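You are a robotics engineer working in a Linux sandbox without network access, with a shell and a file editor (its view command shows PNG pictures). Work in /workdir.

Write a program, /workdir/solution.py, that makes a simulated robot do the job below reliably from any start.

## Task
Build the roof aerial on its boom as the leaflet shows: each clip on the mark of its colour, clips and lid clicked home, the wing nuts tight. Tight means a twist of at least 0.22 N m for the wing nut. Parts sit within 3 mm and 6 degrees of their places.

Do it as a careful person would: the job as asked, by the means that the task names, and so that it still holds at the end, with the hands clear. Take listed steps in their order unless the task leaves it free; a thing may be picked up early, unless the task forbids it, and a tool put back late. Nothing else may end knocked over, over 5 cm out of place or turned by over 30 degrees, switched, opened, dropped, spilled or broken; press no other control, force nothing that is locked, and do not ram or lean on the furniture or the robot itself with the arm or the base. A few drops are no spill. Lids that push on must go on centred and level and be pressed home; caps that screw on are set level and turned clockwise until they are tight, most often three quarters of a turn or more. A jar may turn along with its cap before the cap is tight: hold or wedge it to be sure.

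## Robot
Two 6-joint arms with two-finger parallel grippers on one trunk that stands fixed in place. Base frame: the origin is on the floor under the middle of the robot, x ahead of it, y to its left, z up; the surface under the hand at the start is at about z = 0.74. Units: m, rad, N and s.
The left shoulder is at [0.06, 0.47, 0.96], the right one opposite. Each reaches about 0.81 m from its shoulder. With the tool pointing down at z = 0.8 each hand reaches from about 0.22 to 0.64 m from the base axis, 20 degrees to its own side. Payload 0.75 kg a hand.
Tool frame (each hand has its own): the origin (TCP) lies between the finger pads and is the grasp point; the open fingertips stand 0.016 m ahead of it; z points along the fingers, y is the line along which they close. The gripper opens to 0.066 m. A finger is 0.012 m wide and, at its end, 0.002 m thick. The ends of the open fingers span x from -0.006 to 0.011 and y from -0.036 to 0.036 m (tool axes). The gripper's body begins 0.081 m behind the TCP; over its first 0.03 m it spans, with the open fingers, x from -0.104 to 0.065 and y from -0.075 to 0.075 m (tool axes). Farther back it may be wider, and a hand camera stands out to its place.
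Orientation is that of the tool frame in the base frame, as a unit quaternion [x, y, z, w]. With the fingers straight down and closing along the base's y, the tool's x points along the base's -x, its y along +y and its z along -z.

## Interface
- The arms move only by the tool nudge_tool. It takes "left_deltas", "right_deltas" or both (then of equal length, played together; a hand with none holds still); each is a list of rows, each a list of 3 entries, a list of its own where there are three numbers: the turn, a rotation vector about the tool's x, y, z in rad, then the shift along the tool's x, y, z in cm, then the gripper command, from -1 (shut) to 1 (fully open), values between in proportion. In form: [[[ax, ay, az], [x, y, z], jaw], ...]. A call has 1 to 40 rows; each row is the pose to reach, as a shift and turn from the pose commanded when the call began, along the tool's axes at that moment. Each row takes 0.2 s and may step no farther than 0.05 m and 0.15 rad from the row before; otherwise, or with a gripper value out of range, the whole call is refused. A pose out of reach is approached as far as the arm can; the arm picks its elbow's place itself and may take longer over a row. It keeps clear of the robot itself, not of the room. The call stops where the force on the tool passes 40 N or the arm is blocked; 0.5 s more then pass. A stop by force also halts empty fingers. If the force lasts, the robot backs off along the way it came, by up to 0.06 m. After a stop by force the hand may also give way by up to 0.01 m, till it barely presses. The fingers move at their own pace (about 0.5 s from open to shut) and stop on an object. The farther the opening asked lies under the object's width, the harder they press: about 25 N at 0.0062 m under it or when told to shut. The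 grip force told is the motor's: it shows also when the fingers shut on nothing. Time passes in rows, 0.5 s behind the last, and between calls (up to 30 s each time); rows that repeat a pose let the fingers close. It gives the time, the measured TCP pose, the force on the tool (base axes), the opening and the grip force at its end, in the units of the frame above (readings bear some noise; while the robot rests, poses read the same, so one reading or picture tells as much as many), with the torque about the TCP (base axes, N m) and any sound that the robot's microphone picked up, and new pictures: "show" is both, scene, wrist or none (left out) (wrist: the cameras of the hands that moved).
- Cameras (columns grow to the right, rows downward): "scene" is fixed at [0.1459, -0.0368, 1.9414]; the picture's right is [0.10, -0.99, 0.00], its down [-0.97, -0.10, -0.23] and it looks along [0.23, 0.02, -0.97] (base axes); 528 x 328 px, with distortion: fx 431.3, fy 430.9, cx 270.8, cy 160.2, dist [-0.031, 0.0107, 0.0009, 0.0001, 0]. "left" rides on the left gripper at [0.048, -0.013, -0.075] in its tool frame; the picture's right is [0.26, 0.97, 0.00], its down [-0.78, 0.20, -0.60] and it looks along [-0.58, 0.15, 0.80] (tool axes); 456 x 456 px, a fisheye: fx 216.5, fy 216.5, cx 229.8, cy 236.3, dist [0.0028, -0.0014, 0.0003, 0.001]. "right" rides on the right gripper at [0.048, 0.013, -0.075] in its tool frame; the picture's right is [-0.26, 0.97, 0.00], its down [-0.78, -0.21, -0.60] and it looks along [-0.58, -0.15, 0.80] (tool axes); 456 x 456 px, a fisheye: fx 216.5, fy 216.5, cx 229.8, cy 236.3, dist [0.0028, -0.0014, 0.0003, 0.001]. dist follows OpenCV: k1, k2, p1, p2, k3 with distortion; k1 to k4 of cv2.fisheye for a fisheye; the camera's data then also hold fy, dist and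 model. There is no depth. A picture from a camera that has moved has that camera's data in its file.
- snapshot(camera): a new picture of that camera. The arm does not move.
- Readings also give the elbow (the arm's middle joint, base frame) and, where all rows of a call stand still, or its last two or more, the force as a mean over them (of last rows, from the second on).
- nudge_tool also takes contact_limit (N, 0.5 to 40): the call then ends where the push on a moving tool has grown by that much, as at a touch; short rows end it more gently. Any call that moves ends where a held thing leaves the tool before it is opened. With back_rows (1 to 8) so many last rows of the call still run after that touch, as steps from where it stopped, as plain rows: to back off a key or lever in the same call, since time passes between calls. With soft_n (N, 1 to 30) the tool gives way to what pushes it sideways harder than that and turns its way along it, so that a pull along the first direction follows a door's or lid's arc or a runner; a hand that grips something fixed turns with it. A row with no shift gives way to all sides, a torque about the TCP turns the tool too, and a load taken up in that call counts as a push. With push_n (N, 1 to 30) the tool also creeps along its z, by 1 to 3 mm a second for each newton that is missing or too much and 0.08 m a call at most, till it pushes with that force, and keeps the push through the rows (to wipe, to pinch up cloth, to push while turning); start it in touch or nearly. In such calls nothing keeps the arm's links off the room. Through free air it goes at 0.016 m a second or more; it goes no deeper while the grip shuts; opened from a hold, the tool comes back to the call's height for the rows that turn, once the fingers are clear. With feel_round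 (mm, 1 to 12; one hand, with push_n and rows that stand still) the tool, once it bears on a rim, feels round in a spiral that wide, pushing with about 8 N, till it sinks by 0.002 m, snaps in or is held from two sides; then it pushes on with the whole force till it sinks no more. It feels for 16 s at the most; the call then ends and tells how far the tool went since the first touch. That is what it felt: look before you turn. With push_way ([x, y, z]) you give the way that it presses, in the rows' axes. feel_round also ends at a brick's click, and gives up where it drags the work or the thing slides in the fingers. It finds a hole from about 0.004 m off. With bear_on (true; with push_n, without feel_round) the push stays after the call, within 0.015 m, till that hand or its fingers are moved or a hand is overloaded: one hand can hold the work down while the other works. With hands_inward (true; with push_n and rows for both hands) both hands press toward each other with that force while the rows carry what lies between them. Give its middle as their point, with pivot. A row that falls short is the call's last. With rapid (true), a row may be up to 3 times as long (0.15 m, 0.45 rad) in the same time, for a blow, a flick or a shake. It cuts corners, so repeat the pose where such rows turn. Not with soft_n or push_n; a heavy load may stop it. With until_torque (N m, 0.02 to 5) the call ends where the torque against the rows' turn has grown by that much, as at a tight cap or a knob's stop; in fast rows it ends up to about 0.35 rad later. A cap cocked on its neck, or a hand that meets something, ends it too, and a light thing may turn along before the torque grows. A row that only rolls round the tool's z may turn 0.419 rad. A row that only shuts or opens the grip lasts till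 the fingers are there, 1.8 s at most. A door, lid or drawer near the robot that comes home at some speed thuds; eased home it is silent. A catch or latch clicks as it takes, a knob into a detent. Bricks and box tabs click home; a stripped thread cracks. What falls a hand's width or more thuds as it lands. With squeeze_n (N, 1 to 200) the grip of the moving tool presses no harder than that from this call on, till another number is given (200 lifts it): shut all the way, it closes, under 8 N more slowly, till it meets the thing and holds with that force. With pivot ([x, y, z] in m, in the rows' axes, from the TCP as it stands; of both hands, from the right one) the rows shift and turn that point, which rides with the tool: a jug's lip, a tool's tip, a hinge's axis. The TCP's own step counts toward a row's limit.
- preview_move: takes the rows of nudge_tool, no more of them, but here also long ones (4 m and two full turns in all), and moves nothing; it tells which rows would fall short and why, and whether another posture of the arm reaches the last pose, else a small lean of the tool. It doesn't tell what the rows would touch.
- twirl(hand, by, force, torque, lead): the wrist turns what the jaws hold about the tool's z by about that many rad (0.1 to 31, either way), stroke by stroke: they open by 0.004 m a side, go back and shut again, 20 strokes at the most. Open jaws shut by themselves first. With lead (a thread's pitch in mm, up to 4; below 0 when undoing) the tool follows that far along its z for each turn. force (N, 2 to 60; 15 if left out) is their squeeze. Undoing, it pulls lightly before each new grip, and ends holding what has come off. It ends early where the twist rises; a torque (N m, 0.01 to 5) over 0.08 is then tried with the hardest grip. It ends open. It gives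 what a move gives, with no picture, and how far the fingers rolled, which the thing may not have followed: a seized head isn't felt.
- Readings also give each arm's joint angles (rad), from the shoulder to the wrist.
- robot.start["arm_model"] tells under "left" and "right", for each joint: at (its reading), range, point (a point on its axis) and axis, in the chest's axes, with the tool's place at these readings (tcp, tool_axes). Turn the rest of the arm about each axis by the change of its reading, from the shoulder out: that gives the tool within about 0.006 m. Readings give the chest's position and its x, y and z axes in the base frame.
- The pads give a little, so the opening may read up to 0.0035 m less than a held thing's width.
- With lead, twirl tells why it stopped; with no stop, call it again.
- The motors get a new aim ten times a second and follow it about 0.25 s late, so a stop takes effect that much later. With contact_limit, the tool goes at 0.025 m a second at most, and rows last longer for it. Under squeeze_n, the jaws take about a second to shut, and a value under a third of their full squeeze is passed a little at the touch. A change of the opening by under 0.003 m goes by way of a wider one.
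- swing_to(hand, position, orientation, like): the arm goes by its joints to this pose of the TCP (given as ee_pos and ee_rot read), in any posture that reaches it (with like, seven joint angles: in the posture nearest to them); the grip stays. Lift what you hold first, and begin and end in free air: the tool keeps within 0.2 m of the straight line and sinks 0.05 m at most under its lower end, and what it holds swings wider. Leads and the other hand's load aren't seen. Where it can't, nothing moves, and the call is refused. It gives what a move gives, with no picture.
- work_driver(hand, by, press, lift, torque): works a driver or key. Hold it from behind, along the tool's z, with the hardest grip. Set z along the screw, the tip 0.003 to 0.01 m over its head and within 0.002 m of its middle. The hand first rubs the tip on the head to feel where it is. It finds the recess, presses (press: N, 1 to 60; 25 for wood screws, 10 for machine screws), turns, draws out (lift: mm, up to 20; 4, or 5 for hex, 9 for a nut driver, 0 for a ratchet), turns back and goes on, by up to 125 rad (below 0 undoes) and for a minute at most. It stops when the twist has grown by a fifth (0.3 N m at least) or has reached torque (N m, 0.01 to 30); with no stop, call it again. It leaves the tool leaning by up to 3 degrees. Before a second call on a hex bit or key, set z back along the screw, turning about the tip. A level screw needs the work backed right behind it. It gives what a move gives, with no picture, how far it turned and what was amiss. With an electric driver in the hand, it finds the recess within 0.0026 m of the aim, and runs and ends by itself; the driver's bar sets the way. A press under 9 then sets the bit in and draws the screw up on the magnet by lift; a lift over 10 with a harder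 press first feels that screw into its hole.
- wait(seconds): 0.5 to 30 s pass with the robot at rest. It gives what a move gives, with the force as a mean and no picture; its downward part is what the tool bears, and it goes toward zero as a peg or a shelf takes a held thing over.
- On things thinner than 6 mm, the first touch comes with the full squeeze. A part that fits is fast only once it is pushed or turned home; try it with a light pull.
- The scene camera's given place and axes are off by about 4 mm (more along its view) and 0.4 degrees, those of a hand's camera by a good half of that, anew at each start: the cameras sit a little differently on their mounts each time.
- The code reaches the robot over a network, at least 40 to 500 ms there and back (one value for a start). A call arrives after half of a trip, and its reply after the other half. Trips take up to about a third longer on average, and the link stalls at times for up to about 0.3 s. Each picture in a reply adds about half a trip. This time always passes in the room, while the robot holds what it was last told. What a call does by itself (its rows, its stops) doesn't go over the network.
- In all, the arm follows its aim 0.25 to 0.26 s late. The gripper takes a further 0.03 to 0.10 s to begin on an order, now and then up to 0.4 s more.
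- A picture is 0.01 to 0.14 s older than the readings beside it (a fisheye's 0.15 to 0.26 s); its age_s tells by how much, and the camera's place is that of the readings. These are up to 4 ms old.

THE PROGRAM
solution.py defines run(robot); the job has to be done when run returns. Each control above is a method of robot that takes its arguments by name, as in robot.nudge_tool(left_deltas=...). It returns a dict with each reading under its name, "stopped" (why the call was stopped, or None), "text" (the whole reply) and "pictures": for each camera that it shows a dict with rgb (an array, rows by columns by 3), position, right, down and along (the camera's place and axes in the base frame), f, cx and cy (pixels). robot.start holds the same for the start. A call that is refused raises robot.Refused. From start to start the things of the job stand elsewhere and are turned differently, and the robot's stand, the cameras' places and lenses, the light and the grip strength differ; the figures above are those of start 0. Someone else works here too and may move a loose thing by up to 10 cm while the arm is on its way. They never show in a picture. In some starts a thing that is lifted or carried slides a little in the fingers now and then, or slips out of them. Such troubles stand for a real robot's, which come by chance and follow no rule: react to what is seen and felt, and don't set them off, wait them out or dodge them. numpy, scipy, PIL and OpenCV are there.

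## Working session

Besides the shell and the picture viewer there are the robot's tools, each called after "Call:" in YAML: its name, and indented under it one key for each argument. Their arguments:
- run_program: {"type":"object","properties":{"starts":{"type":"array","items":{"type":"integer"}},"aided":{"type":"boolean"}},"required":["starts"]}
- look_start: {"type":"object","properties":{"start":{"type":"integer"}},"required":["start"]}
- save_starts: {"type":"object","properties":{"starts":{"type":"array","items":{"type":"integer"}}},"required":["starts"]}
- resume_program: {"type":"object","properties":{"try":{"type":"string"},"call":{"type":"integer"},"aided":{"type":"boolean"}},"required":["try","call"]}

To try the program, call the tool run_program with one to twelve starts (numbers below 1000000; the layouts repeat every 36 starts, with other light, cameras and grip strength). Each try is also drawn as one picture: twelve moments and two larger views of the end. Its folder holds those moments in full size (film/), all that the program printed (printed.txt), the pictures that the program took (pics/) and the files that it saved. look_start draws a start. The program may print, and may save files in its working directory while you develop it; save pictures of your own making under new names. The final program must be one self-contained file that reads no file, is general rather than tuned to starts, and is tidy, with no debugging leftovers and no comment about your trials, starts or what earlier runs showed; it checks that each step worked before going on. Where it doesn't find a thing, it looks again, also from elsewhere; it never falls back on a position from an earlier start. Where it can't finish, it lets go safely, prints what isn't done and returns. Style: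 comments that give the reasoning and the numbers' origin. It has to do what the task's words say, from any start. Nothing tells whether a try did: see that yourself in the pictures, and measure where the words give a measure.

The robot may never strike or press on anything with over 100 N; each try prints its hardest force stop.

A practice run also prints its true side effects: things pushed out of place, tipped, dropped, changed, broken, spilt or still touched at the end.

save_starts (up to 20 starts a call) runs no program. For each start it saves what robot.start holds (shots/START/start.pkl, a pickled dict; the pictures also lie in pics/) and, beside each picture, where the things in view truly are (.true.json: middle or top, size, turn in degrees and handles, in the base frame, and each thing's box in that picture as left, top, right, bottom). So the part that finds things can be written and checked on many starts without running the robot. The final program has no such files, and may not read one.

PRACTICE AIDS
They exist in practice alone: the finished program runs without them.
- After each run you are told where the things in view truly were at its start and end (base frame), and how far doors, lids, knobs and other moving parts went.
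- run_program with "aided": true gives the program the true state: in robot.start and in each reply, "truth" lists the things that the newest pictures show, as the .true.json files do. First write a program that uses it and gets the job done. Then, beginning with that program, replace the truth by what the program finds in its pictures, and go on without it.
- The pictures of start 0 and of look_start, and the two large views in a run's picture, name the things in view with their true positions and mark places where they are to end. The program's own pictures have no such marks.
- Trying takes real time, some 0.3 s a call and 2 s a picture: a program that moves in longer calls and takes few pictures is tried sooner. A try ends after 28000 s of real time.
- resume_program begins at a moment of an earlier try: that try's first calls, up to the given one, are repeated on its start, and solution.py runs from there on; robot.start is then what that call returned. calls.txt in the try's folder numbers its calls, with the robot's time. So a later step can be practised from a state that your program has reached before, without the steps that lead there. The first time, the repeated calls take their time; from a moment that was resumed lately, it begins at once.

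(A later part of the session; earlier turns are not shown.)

```bash
cd /workdir && cat src/70_job.py; cat dev/trace.py dev/mk.sh dev/logwrap.py
```

```text
# ---------------------------------------------------------------- the job

class DeadEnd(Exception):
    """The job cannot be finished."""


NUDGED = doubt((1.5, 1.5, 0), (0, 0, 2))
BOOM_PLAY = doubt((0.7, 0.5, 0.2), (0.03, 0.1, 0.15))
# A nut rests on its stud this far over its seat, six turns of the thread.
THREAD = 6 * MM
# The task's 0.22 N m, the wrist's friction of up to 0.11 N m, and as much again to spare.
TIGHT = 0.45


def parking(arm):
    return pose((0.3, -0.44 * HANDS[arm.name], 1.0)) @ FINGERS_DOWN


def lookouts(arm):
    """Poses from which a hand's camera covers its half of the table, in two rows."""
    side = -HANDS[arm.name]
    # The right hand keeps inside its shoulder, for a wall may stand just beyond.
    lanes = [side * y for y in (0.6, 0.44, 0.28, 0.12) if side * y > -0.5]
    near = [pose((0.36, y, 0.96)) for y in lanes] + [pose((0.45, lanes[-1], 0.96))]
    far = [pose((0.53, y, 0.96), (0, 0, y - shoulder(arm.name)[1])) @ pose(turn=(0, -0.35, 0))
           for y in lanes[::-1]]
    return [place @ FINGERS_DOWN for place in near + far]


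class Job:
    """One hand works at a time, while the other is parked."""

    def __init__(self, robot):
        belief = Belief()
        self.arms = [Arm(robot, name, belief) for name in HANDS]
        self.steps = leaflet_steps(belief)
        self.room = Room(belief, sum(self.steps, []))

    # ------------------------------------------------------------ getting about, looking

    def travel(self, target):
        self.arm.follow(Terrain(self.room, [self.arm.held]).route(self.arm, target))

    def use(self, arm):
        if arm is not self.arm:
            self.travel(parking(self.arm))
            self.arm = arm

    def view_from(self, arm, place):
        self.use(arm)
        self.travel(place)
        if arm.asked_opening < WIDE_OPEN:
            arm.set_opening(WIDE_OPEN)
        return arm.view()

    def survey(self):
        room = self.room
        for arm in self.arms:
            arm.follow([arm.hand.angles_for(parking(arm))])
        views = []
        for shift in (0, -0.03):
            for arm in self.arms:
                for place in lookouts(arm):
                    views.append(self.view_from(arm, pose((shift, -shift, 0)) @ place))
                    room.observe_fingers(views[-1])
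            if room.boom.found or room.find_boom(views):
                # The large parts go first, as bits of them look like the small ones.
                for part in sorted(room.parts, key=lambda part: -norm(part.shape.high)):
                    if not part.found:
                        room.find(part, views)
            missing = [thing.name for thing in [room.boom] + room.parts if not thing.found]
            if not missing:
                return room.chart(views)
        raise DeadEnd('not found: ' + ', '.join(missing))

    def seek(self, part):
        """Looks for a part from near where it last was, then from ever farther off."""
        last, part.found, views = part.pose, False, []
        places = [(arm, place) for arm in self.arms for place in lookouts(arm)]
        for arm, place in sorted(places, key=lambda pair: apart(pair[1], last)):
            views.append(self.view_from(arm, place))
            self.room.observe(views[-1], [self.room.boom])
            if len(views) in (3, 6, len(places)) and self.room.find(part, views):
                return
        raise DeadEnd(f'the {part.name} is lost')

    def look(self, part, deviations):
        """Measures a part, which may have moved by so much; gives whether it was seen."""
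        room, view = self.room, self.arm.view()
        near = [other for other in room.things(but=part)[1:] if apart(other.pose, part.pose) < 0.13]
        for other in near:
            if not other.fitted:
                other.loosen(NUDGED)
        room.observe(view, [room.boom] + near)
        for times in (1, 3):
            part.loosen(times * deviations)
            if room.observe(view, [part])[part].good:
                return True
        return False

    def look_at_held(self):
        """Between the pads a part can slide, and swivel about the line of their closing."""
        closing = abs(self.arm.grip.pose[:3, 1])
        if not self.look(self.arm.held, doubt(1.5 - 1.3 * closing, 0.5 + 2.5 * closing)):
            raise Setback('it is not seen in the hand')

    def off_seat(self, part):
        """How far a part is from its seat: sideways, upward and in angle."""
        steps = [step_between(self.room.boom.pose @ seat, part.pose) for seat in part.seats]
        step = min(steps, key=lambda step: norm(step[3:]))
        return norm(step[:2]), step[2], norm(step[3:5] if part.fixing == 'thread' else step[3:])

    def is_seated(self, part, proud=2.5 * MM):
        aside, above, askew = self.off_seat(part)
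        return aside < 2.5 * MM and above < proud and askew < 5 * DEGREE

    # ------------------------------------------------------------ handling

    def grasp(self, part, take):
        self.use(take.arm)
        arm, grip, expected = take.arm, take.grip, part.pose
        self.travel(raised(part.pose @ grip.pose @ BACKED, 15 * MM))
        arm.set_opening(grip.width + FINGER_ROOM)
        if not self.look(part, NUDGED):
            part.found = False
            raise Setback('it is not where it was')
        if norm(apply(part.pose, part.sole) - apply(expected, part.sole), axis=1).max() > 6 * MM:
            raise Setback('it has moved')
        arm.settle(part.pose @ grip.pose @ BACKED)
        arm.held, arm.grip = part, grip
        arm.settle(part.pose @ grip.pose)
        arm.set_opening(0)
        # The pads give by up to 3.5 mm.
        if not -4.5 * MM < arm.opening - grip.width < 3 * MM:
            raise Setback('the fingers missed it')
        part.put(arm.hand, inv(arm.hand.pose) @ part.pose, doubt(1.5, 2 if grip.firm else 6))

    def lift(self, take):
        arm = self.arm
        if len(take.way_out):
            arm.follow([arm.hand.angles_for(place @ take.grip.pose) for place in take.way_out])
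        arm.slide(raised(arm.hand.pose, 0.04), 0.015)
        self.look_at_held()

    def release(self):
        arm = self.arm
        arm.set_opening(max(arm.grip.width, arm.opening - 4 * MM) + FINGER_ROOM)
        arm.held = None
        arm.slide(arm.hand.pose @ BACKED)
        arm.slide(raised(arm.hand.pose, 15 * MM))

    def set_down(self, part, place):
        arm = self.arm
        self.travel(raised(place, 25 * MM) @ inv(part.local))
        self.look_at_held()
        arm.settle(raised(place, 6 * MM) @ inv(part.local), within=2 * MM)
        arm.slide(raised(place, -1.5 * MM) @ inv(part.local), 0.004)
        part.put(None, place, ON_TABLE / 2)
        self.release()

    def line_up(self, part, seat):
        """Brings the held part over its seat, until a picture shows it there."""
        for _ in range(4):
            self.arm.settle(raised(self.room.boom.pose @ seat, part.hover) @ inv(part.local))
            self.look_at_held()
            aside, _, askew = self.off_seat(part)
            if aside < 1 * MM and askew < 2 * DEGREE:
                break

    def press(self, part):
        """Presses with some 5 N, a clip with up to 20 N till it clicks; gives if it is home."""
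        arm, depth = self.arm, 0
        while not depth or part.fixing == 'click' and not arm.clicked and depth < 16 * MM:
            arm.bear_down(4 * MM)
            depth += 4 * MM
        arm.bear_down(-0.8 * depth)
        self.room.boom.loosen(BOOM_PLAY)
        if arm.clicked:
            return True
        self.look_at_held()
        return self.is_seated(part, {'click': 0.7 * MM, 'thread': THREAD + 1.2 * MM,
                                     None: 2 * MM}[part.fixing])

    def insert(self, part, seat):
        arm, boom = self.arm, self.room.boom
        self.travel(raised(boom.pose @ seat, part.hover + 15 * MM) @ inv(part.local))
        self.look_at_held()
        for _ in range(4):
            self.line_up(part, seat)
            rest = raised(boom.pose @ seat, THREAD if part.fixing == 'thread' else 0)
            arm.slide(rest @ inv(part.local), 0.004)
            if self.press(part):
                return
            arm.slide(raised(arm.hand.pose, part.hover))
            self.look_at_held()
        raise Setback('it does not go home')

    def screw(self, nut):
        """Half a turn at a time. Should the hub slip, the fingers' edges drive the wings."""
        arm = self.arm
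        for _ in range(20):
            if arm.roll(min(np.pi, 2.2 - arm.rolled), 0.3, until_torque=0.2):
                # Once the nut bears, the twist grows by about 1 N m a radian.
                while arm.torque[2] < TIGHT and arm.rolled < HIGHEST[5]:
                    if stopped := arm.roll(0.08, 0.3):
                        raise Setback(stopped)
                if arm.torque[2] >= TIGHT:
                    # The wrist unwinds, so as not to flick on as the fingers open.
                    arm.roll(-0.04, 0.3)
                    return
            # The fingers pass round the wings, their tips 5.5 mm over the nut's seat.
            nut.put(self.room.boom, inv(self.room.boom.pose) @ nut.pose, doubt(2, 4))
            arm.set_opening(0.043)
            arm.roll(-np.pi, 0.4)
            heading = np.arctan2(-arm.hand.pose[0, 1], arm.hand.pose[1, 1])
            stud = pose((self.room.boom.pose @ nut.seats[0])[:3, 3], (0, 0, heading))
            arm.settle(raised(stud, (5.5 + 16) * MM) @ FINGERS_DOWN)
            arm.set_opening(0)
            if not 0.010 < arm.opening < 0.02:
                raise Setback('the fingers missed its hub')
            nut.put(arm.hand, inv(arm.hand.pose) @ stud @ about_z(np.pi / 2), doubt(2, (3, 3, 15)))
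        raise Setback('it does not get tight')

    def fasten(self, part):
        """Lets go of a part on its seat, and checks that it stays there."""
        if part.fixing == 'thread':
            self.screw(part)
        boom = self.room.boom
        part.put(boom, inv(boom.pose) @ part.pose, doubt(1, (1, 1, 15 if part.fixing == 'thread' else 1)))
        self.release()
        boom.loosen(BOOM_PLAY)
        part.found = self.look(part, doubt(1.5, 2))
        part.fitted = part.found and self.is_seated(part)
        if not part.fitted:
            raise Setback('it does not sit right')

    def move(self, part, take, choose_drop):
        """Takes a part to its seat, or one stage nearer."""
        arm = take.arm
        arm.clicked = False
        self.grasp(part, take)
        self.lift(take)
        drop = choose_drop(arm, take.grip._replace(pose=inv(part.local)))
        if np.isinf(drop.cost):
            raise Setback('it hangs awry in the fingers')
        if drop.seat is None:
            self.set_down(part, drop.place)
        else:
            self.insert(part, drop.seat)
            self.fasten(part)

    def recover(self, part):
        """Frees the hand after a setback."""
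        arm = self.arm
        if not arm.held:
            return
        if part.carrier is arm.hand and arm.opening > 2 * MM:
            grip = arm.grip._replace(pose=inv(part.local))
            self.set_down(part, Planner(self.room, self.arms, part).to_table(arm, grip).place)
        else:
            part.put(None, part.pose, ON_TABLE)
            part.found = False
            self.release()

    # ------------------------------------------------------------ the order of work

    def next_move(self, due):
        """A part to move, how to take it, and the function that tells where to."""
        planner = functools.partial(Planner, self.room, self.arms)
        loose = [part for part in self.room.parts if not part.fitted]

        def shut_in_by(part):
            seat = self.room.boom.pose @ part.seats[0]
            return [other for other in loose if other is not part and apart(other.pose, seat) < 0.3
                    and planner(other, loose, [part]).best_take().cost
                    > planner(other, loose).best_take().cost + 0.8]

        in_the_way = []
        for part in due:
            plan = planner(part)
            take = plan.best_take(lambda *hold: plan.onward(*hold).cost)
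            hindered = shut_in_by(part) if take.arm else [part]
            if not hindered:
                return part, take, plan.onward
            in_the_way += hindered
        # Each part that is due would shut another one in, or is itself hemmed in by one.
        for part in in_the_way:
            for other in sorted(loose, key=lambda other: apart(other.pose, part.pose))[:5]:
                if planner(part, [other]).best_take().arm:
                    later = planner(other, fitted=set(loose[:loose.index(other)] + due) - {other})
                    take = planner(other).best_take(lambda *hold: later.to_table(*hold).cost)
                    if take.arm:
                        return other, take, later.to_table
        raise DeadEnd(f'no hand gets at the {in_the_way[0].name}')

    def build(self):
        self.survey()
        tries = collections.Counter()
        for step in self.steps:
            while due := [part for part in step if not part.fitted]:
                part, take, choose_drop = self.next_move(due)
                tries[part] += 1
                if tries[part] > 12:
                    raise DeadEnd(f'the {part.name} was tried too often')
                try:
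                    self.move(part, take, choose_drop)
                except Setback as setback:
                    print(f'Trying the {part.name} again: {setback}.')
                    self.recover(part)
                    if not part.found:
                        self.seek(part)


def run(robot):
    job = Job(robot)
    try:
        job.build()
    except (DeadEnd, Setback) as reason:
        left = ', '.join(part.name for part in job.room.parts if not part.fitted)
        print(f'Stopped: {reason}. Not fitted: {left}.')
    job.travel(parking(job.arm))


# ---- dev only: trace
TR = []
def say(*a):
    TR.append('%d ' % (BASE + len(LOG.log) - 1) + ' '.join(str(x) for x in a))
    if type(LOG.r).__name__ == 'Replay': print(TR[-1])
    else: open('trace.txt', 'a').write(TR[-1] + '\n')
BASE = 0
def truly(job, th):
    T = LOG.log[-1][2].get('truth') or []
    c = apply(th.pose, (th.shape.low + th.shape.high) / 2)
    t = min((t for t in T if t['name'].endswith(th.name.rstrip(' 123'))), key=lambda t: norm(t['centre'] - c), default=None)
    b = next((t for t in LOG.truth if 'boom' in t['name']), None)
    if not t or not b: return ''
    e = apply(inv(job.room.boom.pose), c); r = apply(inv(true_pose(b)), np.array(t['centre']))
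    return 'true %s %s/%s err %s %.0f/%.0f' % ((r * 1e3).round(), t['yaw'], t['tilt'], (e - r) * 1e3, (np.arctan2(th.pose[1, 0], th.pose[0, 0]) / DEGREE - t['yaw']) % 180 - 90, np.arccos(min(1, th.pose[2, 2])) / DEGREE)
def wrap(cls, name, before=None, after=None):
    f = getattr(cls, name)
    def g(*a, **k):
        if before: before(*a, **k)
        try: r = f(*a, **k)
        except (Setback, DeadEnd) as e:
            if name in ('move', 'build'): say('!!!', name, e)
            raise
        if after: after(r, *a, **k)
        return r
    setattr(cls, name, g)
FITS = {}
def save(j, *a):
    if type(LOG.r).__name__ == 'Replay': return
    def plain(f): return dict(carrier=f.carrier and ('boom' if f.carrier is j.room.boom else 'hand'), anchor=f.anchor, found=f.found, fitted=getattr(f, 'fitted', 0))
    pickle.dump(dict(values=j.room.belief.values, cov=j.room.belief.covariance, things=[plain(t) for t in [j.room.boom] + j.room.parts], arm=j.arms.index(j.arm),
        maps=zlib.compress(pickle.dumps((j.room.bench, j.room.standing, j.room.overhanging))), arms=[({k: getattr(a, k) for k in ('angles', 'ways', 'asked_opening', 'opening', 'wood_hues')}, a.camera.anchor) for a in j.arms]), open('state%d.pk' % (BASE + len(LOG.log) - 1), 'wb'))
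def load(j, S):
    j.room.belief.values, j.room.belief.covariance = S['values'], S['cov']; j.arm = j.arms[S['arm']]
    j.room.bench, j.room.standing, j.room.overhanging = pickle.loads(zlib.decompress(S['maps']))
    for t, d in zip([j.room.boom] + j.room.parts, S['things']): t.__dict__.update(d); t.carrier = d['carrier'] and j.room.boom
    for a, (d, c) in zip(j.arms, S['arms']): a.__dict__.update(d); a.camera.anchor = c; a.hand.angles = a.angles
import zlib
wrap(Room, 'observe', after=lambda r, *a: FITS.update(r))
wrap(Room, 'find', after=lambda r, room, th, v: (not r or len(v) < 16) and say('find', th.name, r, r and th.pose[:3, 3] * 1e3))
wrap(Job, 'next_move', before=save)
wrap(Job, 'build')
wrap(Job, 'move', before=lambda j, p, t, c: say('== t%.0f' % LOG.last('clock'), p.name, t.arm.name, 'tilt %.0f w%.0f firm %d slide %d cost %.1f' % (np.degrees(np.arccos(-t.grip.pose[2, 2])), t.grip.width * 1e3, t.grip.firm, len(t.way_out), t.cost)))
wrap(Job, 'look', after=lambda r, j, p, d: say('  look' if r else '  BADLOOK', 'held' if j.arm.held else 'free', 'w%.1f' % (j.arm.opening * 1e3), 'boom %.2f part %.2f %.2f' % (FITS[j.room.boom].support, FITS[p].support, FITS[p].contrast), truly(j, p), 'off %s' % (np.array(j.off_seat(p)) / (MM, MM, DEGREE)) if j.off_seat(p)[0] < .02 else ''))
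wrap(Job, 'press', after=lambda r, j, p: say('  press', r, 'click', j.arm.clicked, 'Fz', [o[j.arm.name + '_contact_force'][2] for n, k, o in LOG.log[-6:] if n == 'nudge_tool'], np.array(j.off_seat(p)) / (MM, MM, DEGREE)))
wrap(Job, 'screw', after=lambda r, j, p: say('  tight', [o[j.arm.name + '_torque'][2] for n, k, o in LOG.log[-8:]]))
wrap(Arm, 'play', after=lambda r, a, *x, **k: (r['stopped'] or r.get('heard')) and say('  *', r.get('heard'), (r['stopped'] or '')[:80]))
#!/bin/bash
# mk.sh [experiment]: dev build with logging
cd /workdir; cat src/[0-9]*.py $(for f in "$@"; do echo dev/$f.py; done) dev/logwrap.py > solution.py; python3 -c "import ast;ast.parse(open('solution.py').read())"


# ---- dev only
import pickle, time, traceback
np.set_printoptions(suppress=True, precision=1, linewidth=200)
class Logged:
    def __init__(s, robot):
        s.r = robot; s.start = robot.start; s.Refused = robot.Refused; s.log = [('start', {}, dict(robot.start))]; s.truth = list(robot.start.get('truth', []))
    def last(s, key): return next(o[key] for _, _, o in s.log[::-1] if key in o)
    def __getattr__(s, name):
        def f(**kw):
            o = getattr(s.r, name)(**kw); s.log.append((name, kw, dict(o)))
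            if o.get('pictures'):
                for t in o.get('truth', []):
                    c = [k for k, x in enumerate(s.truth) if x['name'] == t['name']]
                    d = [norm(np.subtract(s.truth[k]['centre'], t['centre'])) for k in c]
                    if not c or t['name'] == 'wing nut' and len(c) < 3 and min(d) > .01: s.truth.append(t)
                    else: s.truth[c[int(np.argmin(d))]] = t
            return o
        return f
def true_pose(t): return pose((t['centre'][0], t['centre'][1], TABLE if 'boom' in t['name'] else t['centre'][2] - t['size'][2] / 2), (0, 0, np.radians(t['yaw'] + 90)))
_run = run
def run(robot):
    global LOG
    LOG = Logged(robot); t0 = time.process_time(); w0 = time.time()
    try: _run(LOG)
    except Exception: print(traceback.format_exc()[-600:])
    finally:
        if type(robot).__name__ != 'Replay': pickle.dump(LOG.log, open('log.pkl', 'wb'))
        print('calls', len(LOG.log), 'pics', sum(len(o.get('pictures') or ()) for _, _, o in LOG.log), 'cpu %.0f' % (time.process_time() - t0), 'wall %.0f' % (time.time() - w0))
```

```bash
cd /workdir && cat dev/rp.py dev/sim.py dev/t1.py dev/t6.py dev/lay.py; ls runs/021_start37 | head -50; du -sh runs; df -h /workdir | tail -1
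```

```text
import os;os.environ['OPENBLAS_NUM_THREADS']='1'
import sys,json;sys.path[:0]=['/workdir','/workdir/dev']
import solution
from solution import *
from cam import things as truth0
class Replay:
    class Refused(Exception): pass
    def __init__(s,run): s.L=pickle.load(open(f'/workdir/runs/{run}/log.pkl','rb'));s.start=s.L[0][2];s.i=0
    def __getattr__(s,name):
        def f(**kw):
            s.i+=1;assert s.L[s.i][0]==name,(s.i,name,s.L[s.i][0]);return s.L[s.i][2]
        return f
def err(th,T):
    c=[true_pose(t) for t in T if th.name.rstrip(' 123') in t['name']];d=min((step_between(p,th.pose) for p in c),key=lambda d:norm(d[:3]))
    return np.r_[min(((th.pose-p)[:2,3] for p in c),key=norm)*1e3,(d[5]/DEGREE+90)%180-90]
def draw(view,fits,k=2,roi=None):
    im=cv2.resize((255*(np.clip(view.rgb[...,::-1],0,255)/255.)**.7).astype(np.uint8),None,fx=k,fy=k,interpolation=cv2.INTER_CUBIC)
    for f in fits:
        if hasattr(f,'outline'):
            for x,y in f.outline.pixels(f.place): cv2.circle(im,(int(((x+.5)*k-.5)*8),int(((y+.5)*k-.5)*8)),5,(0,255,0) if f.good else (0,0,255),-1,cv2.LINE_AA,3)
    return im if roi is None else im[roi[1]*k:roi[3]*k,roi[0]*k:roi[2]*k]
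def sheet(ims,cols,name='a.png'):
    ims=list(ims)
    while len(ims)%cols: ims.append(np.zeros_like(ims[0]))
    cv2.imwrite('/workdir/tmp/'+name,np.vstack([np.hstack(ims[i:i+cols]) for i in range(0,len(ims),cols)]))
"""Ideal kinematic dry run of the planner on true layouts."""
from rp import *
import os
def layout(s):
    f=f'/workdir/tmp/truth{s}.pk'
    if os.path.exists(f): return pickle.load(open(f,'rb'))
    return truth0(s)
class Fake:
    def __init__(s): s.start=pickle.load(open('/workdir/shots/0/start.pkl','rb'))
def follow(a,W,pace=0):
    if np.isnan(W).any(): raise Setback('out of reach')
    a.angles=np.array(W[-1]);a.hand.read(a.angles)
def set_opening(a,o): a.asked_opening=min(o,.066);a.opening=a.asked_opening or a.grip.width
Arm.follow=follow;Arm.set_opening=set_opening
Job.look=lambda *a:True;Job.press=lambda *a:True
Job.screw=lambda j,n:j.arm.slide(raised(j.arm.hand.pose,-THREAD))
OUT=[]
_route=Terrain.route
def route(t,a,g):
    r=_route(t,a,g);W=[a.angles]+r;P=np.array([a.hand.pose_at(q) for x,y in zip(W,W[1:]) for q in np.linspace(x,y,int(norm((x-y)*SWEEP)/.005)+2)])
    h=t.hits_hand(P,a.opening,0)
    if a.held:h|=t.hits(P@a.held.local,a.held.sole,0)
    if h.any(): OUT.append('ROUTEHIT%s/%d'%(np.flatnonzero(h)[[0,-1]],len(h)))
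    return r
Terrain.route=route
_move=Job.move
def move(j,p,take,ch):
    OUT.append('%s:%s%d%s%s'%(p.name[:3] if 'nut' not in p.name else 'n'+p.name[-1],take.arm.name[0].upper(),round(np.degrees(np.arccos(-take.grip.pose[2,2]))),'' if take.grip.firm else 'w%d'%round(take.grip.width*1e3),'s%d'%len(take.way_out) if len(take.way_out) else ''));_move(j,p,take,ch)
    if not p.fitted: OUT[-1]+='>'
Job.move=move
def setup(s,seed=0):
    T=[t for t in layout(s) if 'size' in t];job=Job(Fake());room=job.room
    b=[t for t in T if 'boom' in t['name']]
    if not b: return None
    bx,by=b[0]['centre'][:2];rest=list(T)
    for th in [room.boom]+room.parts:
        t=next((t for t in rest if t['name'].endswith(th.name.rstrip(' 123'))),None)
        if t: rest.remove(t);p=true_pose(t);p[2,3]=TABLE;th.put(None,p,doubt(1,1));th.found=True
        else: th.fitted=True
    cov=np.ones(GRID.shape[:2],np.float32);L=[t for t in T if 'leaf' in t['name'] and t['centre'][1]<by+.3]
    def rect(c,yaw,x0,x1,hy): q=(GRID-c)@about_z(yaw)[:2,:2];return (q[...,0]>x0)&(q[...,0]<x1)&(abs(q[...,1])<hy)
    if L: m=rect(L[0]['centre'][:2],np.radians(L[0]['yaw']+90),-.0775,1,.21)
    else:
        tk=room.taken(.012);m=next(m for dx in (.16,.175,.19,.21,.25,.3) for dy in (0,.03,-.03,.06,-.06,.09) if not((m:=rect((bx+dx,by+dy),0,0,1,.21))&tk).any())
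    cov[m|rect((bx+.274,by+.58),0,-.0775,1,.21)|rect((bx,by+.66),0,-.047,.1,.08)|(GRID[...,0]>bx+.36)]=0
    solution.plan_view=lambda *a:cov;room.chart([]);job.survey=lambda:None
    for a in job.arms:a.follow([a.hand.angles_for(parking(a))])
    if seed:
        rng=np.random.default_rng(seed)
        for p in rng.permutation([p for p in room.parts if p.found])[:5]:
            free=(widened(Terrain(room,[p]).tall,.008)==0)&room.bench
            for _ in range(30):
                a=rng.uniform(0,7);q=pose(rng.uniform(.04,.1)*np.array([np.cos(a),np.sin(a),0]))@p.pose@about_z(rng.normal(0,.4))
                if free[cells(apply(q,p.sole))].all() and min(norm(q[:2,3]-shoulder(h)[:2]) for h in HANDS)<.72: p.put(None,q,doubt(1,1));break
    return job
if __name__=='__main__':
    for s in map(int,sys.argv[1:]):
        job=setup(s%36,s//36);OUT.clear();t0=time.time()
        if not job: continue
        try: job.build();r='ok'
        except (DeadEnd,Setback) as e: r='FAIL %s'%e
        print(s,r,'%ds'%(time.time()-t0),len(OUT),' '.join(o for o in OUT if os.environ.get('V') or o[-2:] not in('L0','R0')),flush=True)
from rp import *
def perceive(run):
    robot=Replay(run);T={}
    for n,k,o in robot.L:
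        for t in o.get('truth',[]): T[t['name'],tuple(np.round(t['centre'],2))]=t
    T=list(T.values()) or truth0(int(run.split('start')[1])%36)
    belief=Belief();arms=[Arm(robot,h,belief) for h in HANDS];V=[]
    for n,k,o in robot.L[1:]:
        if n=='snapshot':
            (h,p),=o['pictures'].items()
            if h!='scene':V.append(View(arms[h=='right'],p))
        else:
            for a in arms:a.take_readings(o);a.hand.read(a.angles)
    parts=[Thing(belief,c+' director',director_solids(c)) for c in COLOURS]+[Thing(belief,n,globals()[n+'_solids']()) for n in('reflector','dipole','saddle','strap','lid','nut','nut','nut')]
    room=Room(belief,parts)
    for v in V: room.observe_fingers(v)
    b=room.boom
    C=[next(room.likely_places(b,[v],GRID[50:300,200:700],8*MM),(0,None)) for v in V if abs(camera_pose(v)[1,3])<.22];s,p=max(C,key=lambda c:c[0]);b.put(None,p,doubt((20,20,.1),(.05,.05,4)));b.found=True
    F=[room.observe(v,[b])[b] for v in sorted(V,key=lambda v:norm((camera_pose(v)-p)[:3,3]))]
    for th in parts: room.find(th,V)
    e=err(b,T);print(run,'boom %.2f'%s,e,''.join('+' if f.good else '-' for f in F),[(th.name,th.found,err(th,T)-e) for th in parts if not th.found or (abs(err(th,T)-e)>(2.5,2.5,5)).any()],flush=True)
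    for a in arms:a.robot=None
    pickle.dump((room,arms,V,T),open(f'/workdir/tmp/{run}.pk','wb'))
if __name__=='__main__':
    for r in sys.argv[1:]: perceive(r)
from sim import *
job=setup(int(sys.argv[1])%36,int(sys.argv[1])//36);p=[p for p in job.room.parts if sys.argv[2] in p.name][0];P=Planner(job.room,job.arms,p)
print(p.pose[:2,3]*1e3,[((w[-1]-w[0])[:2,3]*1e3).round() for w in P.ways_out]);n=0
for g in p.grips:
    for a in job.arms:
        h=(p.pose@g.pose)[None];s=max(strain(a.hand.rough_angles(raised(h,u)))[0] for u in(0,.045))
        if np.isfinite(s):
            f=P.terrain.hits(h,finger_points(g.width+.012),.002)[0];b=P.terrain.hits(h,BODY_POINTS,.01)[0];n+=1
            if n<25 or not(f or b):print(a.name,g.pose[:3,3]*1e3,h[0,:3,2]*100,h[0,:3,0]*100,g.width,'%.1f'%s,'F'*int(f),'B'*int(b),'' if f or b else ([round(t.cost,1) for t in P.takes(g)],P.onward(a,g).cost))
from cam import *
import sys
COL={'red':(0,0,255),'orange':(0,128,255),'yellow':(0,220,220),'green':(0,160,0),'blue':(255,0,0),'purple':(200,0,160),'white':(150,150,150)}
def draw(s,k=280):
    im=np.full((int(.62*k),int(1.42*k),3),255,np.uint8)
    P=lambda x,y:(int((0.78-y)*k*8),int((0.84-x)*k*8))
    for sg in (1,-1):
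        cv2.circle(im,P(.06,.47*sg),int(.585*k*8),(200,220,200),1,cv2.LINE_AA,3)
    for t in things(s):
        c=np.array(t['centre'][:2]); a=np.radians(t['yaw']); R=np.array([[np.cos(a),-np.sin(a)],[np.sin(a),np.cos(a)]])
        pts=c+(np.array([[1,1],[1,-1],[-1,-1],[-1,1]])*np.array(t['size'][:2])/2)@R.T
        cv2.polylines(im,[np.array([P(*p) for p in pts])],True,COL.get(t['name'].split()[0],(0,0,0)),1,cv2.LINE_AA,3)
        if 'boom' in t['name']:
            cv2.line(im,P(c[0]+.155,c[1]+.23),P(c[0]+.155,c[1]-.19),(120,120,220),1,cv2.LINE_AA,3)
    cv2.putText(im,str(s),(5,15),0,.5,(0,0,0),1); im[-1]=0; im[:,-1]=0
    return im
if __name__=='__main__': sheet([draw(s) for s in range(36)],4,'a.png')
calls.txt
film
film.png
log.pkl
pics
printed.txt
solution.py
state114.pk
state135.pk
state138.pk
state163.pk
state187.pk
state212.pk
state241.pk
state269.pk
state287.pk
state308.pk
state327.pk
state35.pk
state356.pk
state380.pk
state407.pk
state431.pk
state452.pk
state483.pk
state508.pk
state534.pk
state537.pk
state54.pk
state556.pk
state573.pk
state592.pk
state614.pk
state68.pk
state94.pk
trace.txt
1.2G	runs
/dev/vda        252G  4.2G   78G   6% /
```

```bash
cd /workdir && cat runs/021_start37/trace.txt | cut -c1-170; cat runs/021_start37/printed.txt
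```

```text
35 == t57 red director right tilt 20 w16 firm 1 slide 0 cost 1.0
38   look free w28.1 boom 1.00 part 0.64 0.38 true [-114. -187.   13.] 15.0/0 err [ 0.1 -0.1  0.5] -0/0 
47   look held w14.9 boom 0.99 part 0.79 0.33 true [-115. -188.   54.] 15.0/1 err [ 0.3  0.9 -0.3] -0/3 
49   look held w14.9 boom 0.93 part 0.78 0.36 true [-108.  -64.   39.] -30.0/4 err [ 0.7  0.4 -0.4] -0/2 
54 == t116 red director left tilt 10 w16 firm 1 slide 0 cost 0.7
58   BADLOOK free w28.1 boom 0.97 part 0.15 0.10 true [-125. -146.   13.] -29.0/0 err [17.3 82.7  0.6] -1/0 
58 !!! move it is not where it was
68 find red director True [ 308.4 -133.6  740. ]
68 == t160 red director right tilt 20 w16 firm 1 slide 0 cost 1.0
72   look free w27.7 boom 0.93 part 0.91 0.58 true [-125. -146.   13.] -29.0/0 err [-0.7 -0.5  0.6] 0/0 
80   look held w14.9 boom 0.98 part 0.95 0.43 true [-122. -146.   56.] -29.0/1 err [-0.6  0.2  0.4] 0/1 
82   look held w14.9 boom 0.96 part 0.79 0.39 true [ 0.  1. 78.] 90.0/1 err [-0.6  0.2 -0.5] 1/1 off [ 1.5 28.   1. ]
86   look held w14.9 boom 0.95 part 0.85 0.39 true [ 0. -1. 65.] 89.0/1 err [ 0.3  0.8 -0.7] 1/1 off [ 0.3 14.8  0.6]
89   * snap 
90   press True click True Fz [0.3, 2.2, 3.0, 5.1, 3.9] [ 1.1 -0.4  0.5]
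94   look free w27.7 boom 0.99 part 0.81 0.47 true [ 0.  0. 50.] 90.0/0 err [ 0.   0.8 -1.3] 0/3 off [ 1.5 -0.8  2.8]
94 == t205 green director right tilt 0 w16 firm 1 slide 0 cost 0.6
97   look free w27.7 boom 0.00 part 0.82 0.49 true [ -50. -456.   13.] 3.0/0 err [ 0.1 -1.1 -0. ] 0/0 
103   look held w14.9 boom 0.00 part 0.82 0.30 true [ -50. -456.   54.] 3.0/0 err [ 0.6 -1.4 -0.3] 0/1 
105   look held w14.9 boom 0.95 part 0.74 0.31 true [   0. -132.   77.] 90.0/2 err [ 0.3 -0.3 -1.4] 0/4 off [ 0.9 26.1  3.6]
107   look held w14.9 boom 0.99 part 0.81 0.36 true [   0. -132.   67.] 90.0/2 err [-0.  -0.3 -1. ] 0/2 off [ 0.6 16.5  1.8]
109   * snap 
110   press True click True Fz [-1.7, 3.7, 6.1, 4.3] [ 1.  -0.9  0.3]
114   look free w28.1 boom 0.98 part 0.80 0.49 true [   0. -132.   50.] 90.0/0 err [ 0.3  0.8 -1.7] 1/3 off [ 1.6 -1.2  3.4]
114 == t247 blue director right tilt 25 w8 firm 0 slide 0 cost 2.7
117   look free w19.8 boom 0.00 part 0.66 0.34 true [ 245. -177.   13.] -84.0/0 err [ 0.4 -0.  -1. ] -1/0 
128   look held w6.3 boom 0.00 part 0.76 0.43 true [ 245. -177.   54.] -86.0/0 err [ 3.5  2.1 -3.2] 2/4 
130   look held w6.3 boom 1.00 part 0.97 0.52 true [ 112. -195.   38.] -91.0/4 err [13.5  2.  -5.2] -4/12 
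135 == t282 blue director right tilt 0 w16 firm 1 slide 0 cost 0.5
138   look free w28.4 boom 0.00 part 0.67 0.43 true [  99. -195.   13.] -90.0/0 err [ 1.9 -0.3 -0.4] 1/0 
138 !!! move it has moved
138 == t292 yellow director right tilt 0 w16 firm 1 slide 0 cost 0.6
141   look free w28.4 boom 0.00 part 0.82 0.39 true [ 103. -383.   13.] 2.0/0 err [ 0.2 -0.9 -0.6] 1/0 
152   look held w14.9 boom 0.00 part 0.76 0.33 true [ 104. -384.   53.] 2.0/1 err [ 0.6  0.2 -1. ] 0/2 
154   look held w14.9 boom 0.97 part 0.77 0.34 true [ -2. -87.  77.] -90.0/1 err [ 0.5 -0.3 -0.6] 1/0 off [ 1.8 26.9  0.9]
156   look held w14.9 boom 0.94 part 0.78 0.31 true [  0. -88.  65.] -90.0/1 err [ 0.3 -0.3 -0.5] 1/1 off [ 0.4 15.   0.4]
158   * snap 
159   press True click True Fz [1.5, 2.8, 5.4, 7.4] [ 0.7 -0.6  0.4]
163   look free w28.1 boom 0.96 part 0.86 0.49 true [  0. -88.  50.] -90.0/0 err [ 0.2  0.5 -1.4] 0/2 off [ 0.9 -0.9  1.8]
163 == t332 blue director right tilt 0 w16 firm 1 slide 0 cost 0.5
166   look free w28.1 boom 1.00 part 0.74 0.47 true [  99. -195.   13.] -90.0/0 err [-0.5 -1.4 -1.1] -0/0 
177   look held w14.9 boom 0.98 part 0.70 0.38 true [  99. -196.   55.] -91.0/0 err [-0.7  0.  -2.5] 1/1 
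179   look held w14.9 boom 0.00 part 0.67 0.40 true [ 111. -227.   37.] -61.0/1 err [-1.  -0.1 -2.1] 1/1 
187 == t368 blue director right tilt 0 w16 firm 1 slide 0 cost 0.5
190   look free w27.7 boom 0.00 part 0.61 0.45 true [ 116. -225.   13.] -60.0/0 err [-1.1 -0.2 -1.1] 0/0 
201   look held w14.9 boom 0.00 part 0.70 0.40 true [ 116. -225.   52.] -60.0/0 err [-1.2  0.3 -1.8] 0/1 
203   look held w14.9 boom 0.96 part 0.76 0.37 true [  -2. -177.   79.] -90.0/2 err [-0.1 -0.5 -1. ] 1/1 off [ 2.6 28.5  0.7]
205   look held w14.9 boom 0.96 part 0.78 0.36 true [   0. -176.   65.] -91.0/2 err [-0.1  0.1 -1.4] 1/0 off [ 0.3 14.1  0.6]
207   * snap 
208   press True click True Fz [1.6, 2.6, 9.1, 8.8] [ 0.6 -0.9  0.2]
212   look free w28.1 boom 0.96 part 0.76 0.48 true [   0. -176.   50.] -90.0/0 err [ 0.3  0.3 -1.6] 0/1 off [ 0.5 -1.1  1.3]
212 == t402 purple director right tilt 0 w16 firm 1 slide 0 cost 0.5
215   look free w28.1 boom 0.00 part 0.84 0.49 true [  26. -396.   13.] -145.0/0 err [-0.3 -0.5 -0.3] 0/0 
225   look held w14.9 boom 0.00 part 0.78 0.41 true [  27. -395.   53.] -145.0/0 err [ 0.1 -0.9 -0.9] 1/1 
227   look held w14.9 boom 0.95 part 0.74 0.39 true [  -1. -221.   78.] -90.0/1 err [ 0.7 -0.2 -1.4] 0/3 off [ 1.7 27.1  3.1]
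232   look held w14.9 boom 0.97 part 0.76 0.40 true [   1. -218.   69.] -90.0/4 err [ 0.1 -0.9 -1.5] 1/3 off [ 2.  18.1  2.4]
234   look held w14.9 boom 0.98 part 0.73 0.38 true [   0. -219.   65.] -90.0/3 err [ 0.3 -0.5 -0.7] 1/1 off [ 0.6 14.8  0.5]
236   * snap 
237   press True click True Fz [-0.4, 3.2, 8.7, 5.7] [ 0.8 -1.   0.2]
241   look free w28.1 boom 0.94 part 0.76 0.49 true [   0. -220.   50.] -90.0/0 err [ 0.3  0.1 -1.4] 0/2 off [ 0.5 -0.9  1.8]
241 == t445 white director right tilt 20 w16 firm 1 slide 0 cost 1.0
244   look free w28.1 boom 0.00 part 0.68 0.42 true [ 231. -312.   13.] -98.0/0 err [-0.7 -1.1 -2.1] -1/0 
255   look held w14.9 boom 0.00 part 0.60 0.35 true [ 232. -313.   54.] -98.0/0 err [ 0.3 -0.7 -3.8] -0/2 
257   look held w14.9 boom 0.97 part 0.73 0.25 true [  -1. -264.   79.] -90.0/1 err [ 1.  -0.6 -1.4] 0/1 off [ 0.8 28.1  1. ]
261   look held w14.9 boom 0.96 part 0.69 0.25 true [  -1. -263.   66.] -89.0/2 err [ 1.1 -1.  -1. ] -0/0 off [ 0.  15.5  0.3]
264   * snap 
265   press True click True Fz [-1.9, 6.3, 15.1, 17.7, 10.6] [ 1.6 -2.1  0.6]
269   look free w28.1 boom 0.95 part 0.71 0.30 true [   0. -264.   50.] -90.0/0 err [ 1.  -0.6 -2.2] 1/0 off [ 1.  -1.7  0.8]
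269 == t488 orange director right tilt 12 w16 firm 0 slide 0 cost 2.2
272   look free w28.1 boom 0.82 part 0.89 0.33 true [-159. -405.   13.] 1.0/0 err [-1.6 -1.   1.2] 0/0 
278   * None stopped in row 1 (right hand): the force on the tool passed its limit at 40 N (t
280   look held w14.9 boom 0.91 part 0.57 0.29 true [-162. -405.   53.] 1.0/13 err [-0.2 -0.1  0.1] 2/16 
282   look held w14.9 boom 0.00 part 0.59 0.38 true [ -34. -353.   39.] -75.0/10 err [ 1.8 -1.1 -2.5] 1/7 
287 == t520 lid right tilt 20 w9 firm 0 slide 0 cost 2.7
290   look free w20.8 boom 0.95 part 0.89 0.37 true [ 93. -57.  12.] -88.0/0 err [ 0.5  0.2 -1.2] 0/0 
301   look held w7.9 boom 0.92 part 0.57 0.37 true [ 93. -56.  54.] -87.0/0 err [ 0.2  3.6 -1.6] -1/9 
303   look held w7.9 boom 0.00 part 0.58 0.47 true [-140.  -69.   35.] -54.0/8 err [-1.6  2.9 -0.2] -3/2 
308 == t554 orange director right tilt 0 w16 firm 1 slide 0 cost 0.6
311   look free w27.7 boom 0.00 part 0.64 0.46 true [ -33. -351.   13.] -76.0/0 err [-0.2 -2.7 -0.7] 1/0 
320   look held w14.9 boom 0.00 part 0.62 0.33 true [ -31. -351.   56.] -76.0/0 err [ 0.  -2.6 -2.2] 1/2 
322   look held w14.9 boom 0.00 part 0.61 0.31 true [ -35. -350.   38.] -76.0/2 err [-0.2 -2.5 -1.3] 1/0 
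327 == t583 orange director right tilt 0 w16 firm 1 slide 0 cost 0.6
330   look free w27.7 boom 0.00 part 0.65 0.47 true [ -32. -351.   13.] -75.0/0 err [-1.  -2.3 -0.7] 0/0 
339   look held w14.9 boom 0.00 part 0.58 0.34 true [ -31. -350.   54.] -75.0/0 err [-0.7 -2.4 -1.8] 0/1 
341   look held w14.9 boom 0.93 part 0.75 0.31 true [ -4. -43.  80.] -90.0/1 err [ 0.1  0.4 -1.1] 1/1 off [ 4.4 29.4  1.3]
346   look held w14.9 boom 0.96 part 0.78 0.26 true [  1. -44.  66.] -90.0/1 err [-0.1  0.9 -1.2] 1/1 off [ 1.5 15.3  0.9]
349   look held w14.9 boom 0.97 part 0.76 0.25 true [  0. -44.  66.] -90.0/0 err [ 0.3  0.2 -1.4] 1/1 off [ 0.4 15.1  0.4]
351   * snap 
352   press True click True Fz [-0.1, -1.7, 2.8, 11.1, 8.9] [ 0.5 -2.4  0.2]
356   look free w27.7 boom 0.93 part 0.85 0.45 true [  0. -44.  50.] -90.0/0 err [ 0.3  1.1 -2.1] 1/2 off [ 1.4 -1.6  1.7]
356 == t621 dipole left tilt 0 w40 firm 1 slide 0 cost 0.0
360   look free w52.1 boom 0.89 part 0.90 0.46 true [ -5. 406.  18.] -89.0/0 err [ 1.1 -0.7 -1.3] -0/0 
369   look held w0.0 boom 0.94 part 0.60 0.39 true [ -6. 403.  18.] -89.0/0 err [ 0.6 -0.   0.7] -1/10 
370   * None stopped in row 1 (left hand): the held thing left the tool; the commanded pose i
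370 !!! move stopped in row 1 (left hand): the held thing left the tool; the commanded pose is now the measured one
380 find dipole True [426.5 417.8 740. ]
380 == t664 dipole left tilt 0 w40 firm 1 slide 0 cost 0.0
383   look free w51.8 boom 0.86 part 0.91 0.46 true [ -6. 403.  18.] -89.0/0 err [ 1.2  0.1 -0.5] 0/0 
393   look held w39.3 boom 0.93 part 0.84 0.38 true [ -7. 403.  57.] -89.0/0 err [ 0.4  0.2 -1.5] 0/1 
395   look held w39.3 boom 0.91 part 0.84 0.41 true [-1. 62. 87.] -90.0/1 err [ 1.3  0.3 -2. ] 1/1 off [ 2.6 31.   0.7]
397   look held w39.3 boom 0.85 part 0.84 0.40 true [-2. 60. 69.] -90.0/1 err [ 1.8  0.5 -1.1] 0/1 off [ 0.6 13.9  0.4]
402   * snap 
403   press True click True Fz [4.3, 7.7, 11.5, 18.5, 19.9, 4.7] [ 2.  -1.3  0.3]
407   look free w52.1 boom 0.90 part 0.90 0.48 true [ 0. 60. 54.] -90.0/0 err [ 0.7  0.8 -1.9] 0/1 off [ 1.1 -1.8  1.4]
407 == t705 lid left tilt 0 w40 firm 1 slide 0 cost 0.6
410   look free w52.1 boom 0.86 part 0.95 0.47 true [-141.  -66.   12.] -58.0/0 err [0.4 0.5 2. ] 0/0 
418   look held w38.9 boom 0.92 part 0.90 0.35 true [-140.  -65.   52.] -58.0/0 err [-0.   0.6  2.1] 0/0 
420   look held w38.9 boom 0.86 part 0.82 0.40 true [ -2.  60. 104.] -90.0/1 err [ 2.1  0.8 -2.6] 1/0 off [ 0.9 22.9  0.8]
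423   look held w38.9 boom 0.88 part 0.89 0.39 true [-2. 59. 90.] -90.0/2 err [ 1.9  1.3 -2.7] 0/1 off [0.3 8.8 0.4]
426   * snap 
427   press True click True Fz [-1.3, 1.5, 4.5, 14.8, 7.2] [ 1.  -1.9  0.2]
431   look free w51.8 boom 0.91 part 0.85 0.22 true [ 0. 60. 79.] -90.0/0 err [ 0.2  0.9 -1.8] 0/3 off [ 0.9 -1.3  2.3]
431 == t740 saddle left tilt 0 w32 firm 1 slide 0 cost 0.0
434   look free w43.9 boom 0.00 part 0.73 0.56 true [-116.  514.    8.] -170.0/0 err [-1.3 -0.4  2.2] 0/0 
440   look held w31.0 boom 0.00 part 0.67 0.46 true [-116.  514.   47.] -170.0/0 err [-0.7  0.4  2.2] 0/0 
442   look held w31.0 boom 0.00 part 0.72 0.44 true [ -2. 221. 101.] 89.0/1 err [ 0.9 -1.   0.4] 1/1 off [ 2.3 45.4  0.9]
444   look held w31.0 boom 0.57 part 0.66 0.45 true [  0. 223.  85.] 90.0/1 err [ 0.4 -0.6  0.3] 0/1 off [ 0.6 29.3  0.3]
448   look held w31.0 boom 0.81 part 0.67 0.52 true [  1. 222.  56.] 90.0/1 err [-0.7  0.5 -0.2] 1/1 off [ 0.6 -0.2  0.5]
448   press True click False Fz [1.9, 1.5, 15.6, 11.0] [ 0.6 -0.2  0.5]
452   look free w44.2 boom 0.80 part 0.73 0.49 true [  1. 222.  56.] 90.0/0 err [-0.7  1.  -0.2] 1/0 off [ 1.1 -0.2  1.1]
452 == t774 reflector left tilt 0 w26 firm 1 slide 0 cost 0.5
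455   look free w38.0 boom 0.79 part 0.99 0.75 true [ 54. 340.  10.] -91.0/0 err [-2.2 -0.   0.3] 1/0 
460   look held w25.7 boom 0.84 part 1.00 0.63 true [ 53. 339.  49.] -90.0/0 err [-1.7  0.6 -1.3] -0/1 
462   look held w25.7 boom 0.95 part 0.99 0.50 true [  0. 123.  84.] -90.0/1 err [ 0.3  1.4 -0.2] 0/1 off [ 2.6 37.3  0.7]
464   look held w25.7 boom 0.96 part 0.99 0.58 true [  1. 121.  68.] -90.0/1 err [-0.1  1.2 -0.4] 0/1 off [ 1.  21.1  0.8]
468   look held w25.7 boom 0.94 part 0.99 0.55 true [  6. 115.  63.] -91.0/6 err [ 0.   1.4 -0.3] 0/7 off [ 7.5 16.3  7.3]
468   press False click False Fz [0.1, 20.1, 20.3, 17.9] [ 7.5 16.3  7.3]
470   look held w25.7 boom 0.96 part 0.99 0.55 true [  0. 120.  67.] -91.0/8 err [ 0.2  1.4 -0.4] 1/8 off [ 1.6 20.2  8.8]
475   look held w25.7 boom 0.93 part 0.99 0.51 true [  1. 121.  65.] -90.0/2 err [-0.3  1.1 -0.1] 0/1 off [ 0.7 18.4  0.2]
479   look held w25.7 boom 0.87 part 0.96 0.48 true [  1. 121.  47.] -90.0/1 err [-1.5  1.1 -0.4] 0/1 off [0.6 0.1 0.6]
479   press True click False Fz [0.8, 7.0, 11.3, 9.9] [0.6 0.1 0.6]
483   look free w37.6 boom 0.90 part 0.98 0.56 true [  1. 121.  46.] -90.0/0 err [-1.3  1.3  1.1] 0/0 off [0.6 0.6 1.1]
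483 == t820 strap left tilt 0 w26 firm 1 slide 0 cost 0.0
486   look free w37.6 boom 0.00 part 0.91 0.66 true [ 74. 518.   7.] 153.0/0 err [-1.7  1.7  0.4] 0/0 
497   look held w0.0 boom 0.00 part 0.63 0.59 true [ 74. 519.   7.] 155.0/0 err [-5.3  3.4 18.5] 1/19 
498   * None stopped in row 1 (left hand): the held thing left the tool; the commanded pose i
498 !!! move stopped in row 1 (left hand): the held thing left the tool; the commanded pose is now the measured one
508 find strap True [505.8 535.4 740. ]
508 == t859 strap left tilt 0 w26 firm 1 slide 0 cost 0.0
511   look free w38.0 boom 0.00 part 0.89 0.66 true [ 74. 519.   7.] 155.0/0 err [-1.9  1.8  0.4] 1/0 
521   look held w25.1 boom 0.00 part 0.95 0.64 true [ 73. 518.  46.] 156.0/0 err [-1.5  0.8 -0.7] -0/0 
523   look held w25.1 boom 0.46 part 0.96 0.50 true [ -2. 223.  99.] 89.0/1 err [0.5 0.1 0.1] 1/1 off [ 1.9 27.6  0.9]
526   look held w25.1 boom 0.84 part 0.97 0.52 true [  1. 221.  85.] 90.0/1 err [-0.6  1.4  1. ] 1/1 off [ 0.7 14.5  0.6]
530   look held w25.1 boom 0.79 part 0.89 0.50 true [  1. 221.  71.] 90.0/0 err [-0.8  0.3  1.4] 0/1 off [0.7 0.9 0.5]
530   press True click False Fz [-0.1, 3.6, 12.3, 9.0] [0.7 0.9 0.5]
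534   look free w38.0 boom 0.81 part 0.92 0.53 true [  1. 221.  71.] 90.0/0 err [-0.7  0.4  1.6] 0/1 off [0.6 1.1 0.5]
534 == t896 wing nut 2 left tilt 0 w15 firm 1 slide 0 cost 1.0
537   look free w27.1 boom 0.00 part 0.91 0.56 true [ 80. 166.  11.] 77.0/0 err [ 0.3  1.9 -0.8] -0/0 
537 !!! move it has moved
537 == t903 wing nut 1 left tilt 0 w15 firm 1 slide 0 cost 0.6
540   look free w27.1 boom 0.88 part 0.88 0.63 true [-132.  200.   11.] 53.0/0 err [-1.2 -0.2  1.8] 1/0 
549   look held w13.9 boom 0.88 part 0.80 0.35 true [-132.  200.   51.] 53.0/0 err [-0.5  0.7  3.5] 1/1 
551   look held w13.9 boom 0.00 part 0.74 0.30 true [-106.  208.   35.] 75.0/1 err [-1.1  1.1  3.4] -0/1 
556 == t932 wing nut 1 left tilt 0 w15 firm 1 slide 0 cost 0.6
559   look free w26.7 boom 0.00 part 0.81 0.63 true [-108.  207.   11.] 75.0/0 err [-1.2  1.   1.5] -0/0 
566   BADLOOK held w13.9 boom 0.00 part 0.64 0.19 true [-108.  207.   50.] 75.0/0 err [-0.   0.6  1.3] 0/0 
566 !!! move it is not seen in the hand
568   look held w13.9 boom 0.00 part 0.83 0.39 true [-92. 192.  37.] -91.0/0 err [-0.9  0.7  1.3] 0/0 
573 == t962 wing nut 1 left tilt 0 w15 firm 1 slide 0 cost 0.5
576   look free w26.7 boom 0.00 part 0.82 0.60 true [-91. 191.  11.] -90.0/0 err [-1.5  0.5  1.4] 1/0 
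585   BADLOOK held w13.9 boom 0.00 part 0.64 0.10 true [-91. 189.  52.] -90.0/0 err [0.1 2.  0.5] 1/0 
585 !!! move it is not seen in the hand
587   look held w13.9 boom 0.79 part 0.66 0.20 true [-138.  207.   36.] -46.0/1 err [ 0.9 -0.1  0.3] 1/8 
592 == t997 wing nut 1 left tilt 0 w15 firm 1 slide 0 cost 0.5
595   look free w26.7 boom 0.94 part 0.88 0.59 true [-140.  210.   11.] -46.0/0 err [-1.5  0.1  2.3] 0/0 
606   BADLOOK held w13.9 boom 0.76 part 0.74 0.19 true [-140.  209.   50.] -46.0/1 err [0.3 0.5 3.2] -0/0 
606 !!! move it is not seen in the hand
608   look held w13.9 boom 0.00 part 0.71 0.20 true [-156.  176.   37.] -45.0/0 err [ 1.4 -0.8 -1. ] 1/11 
614 == t1028 wing nut 1 left tilt 0 w15 firm 1 slide 0 cost 0.5
617   look free w26.7 boom 0.87 part 0.85 0.57 true [-158.  178.   11.] -46.0/0 err [-0.7  0.5  2.5] 0/0 
624   BADLOOK held w13.9 boom 0.00 part 0.70 0.17 true [-157.  179.   50.] -46.0/0 err [-1.4  1.4  2.5] 0/0 
624 !!! move it is not seen in the hand
626   BADLOOK held w13.9 boom 0.89 part 0.65 0.18 true [-139.  207.   38.] -45.0/1 err [-1.3  1.1  1.5] -0/0 
626 !!! build it is not seen in the hand
Trying the red director again: it is not where it was.
Trying the blue director again: it has moved.
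Trying the dipole again: stopped in row 1 (left hand): the held thing left the tool; the commanded pose is now the measured one.
Trying the strap again: stopped in row 1 (left hand): the held thing left the tool; the commanded pose is now the measured one.
Trying the wing nut 2 again: it has moved.
Trying the wing nut 1 again: it is not seen in the hand.
Trying the wing nut 1 again: it is not seen in the hand.
Trying the wing nut 1 again: it is not seen in the hand.
Trying the wing nut 1 again: it is not seen in the hand.
Stopped: it is not seen in the hand. Not fitted: wing nut 1, wing nut 2, wing nut 3.
calls 628 pics 136 cpu 240 wall 999
```

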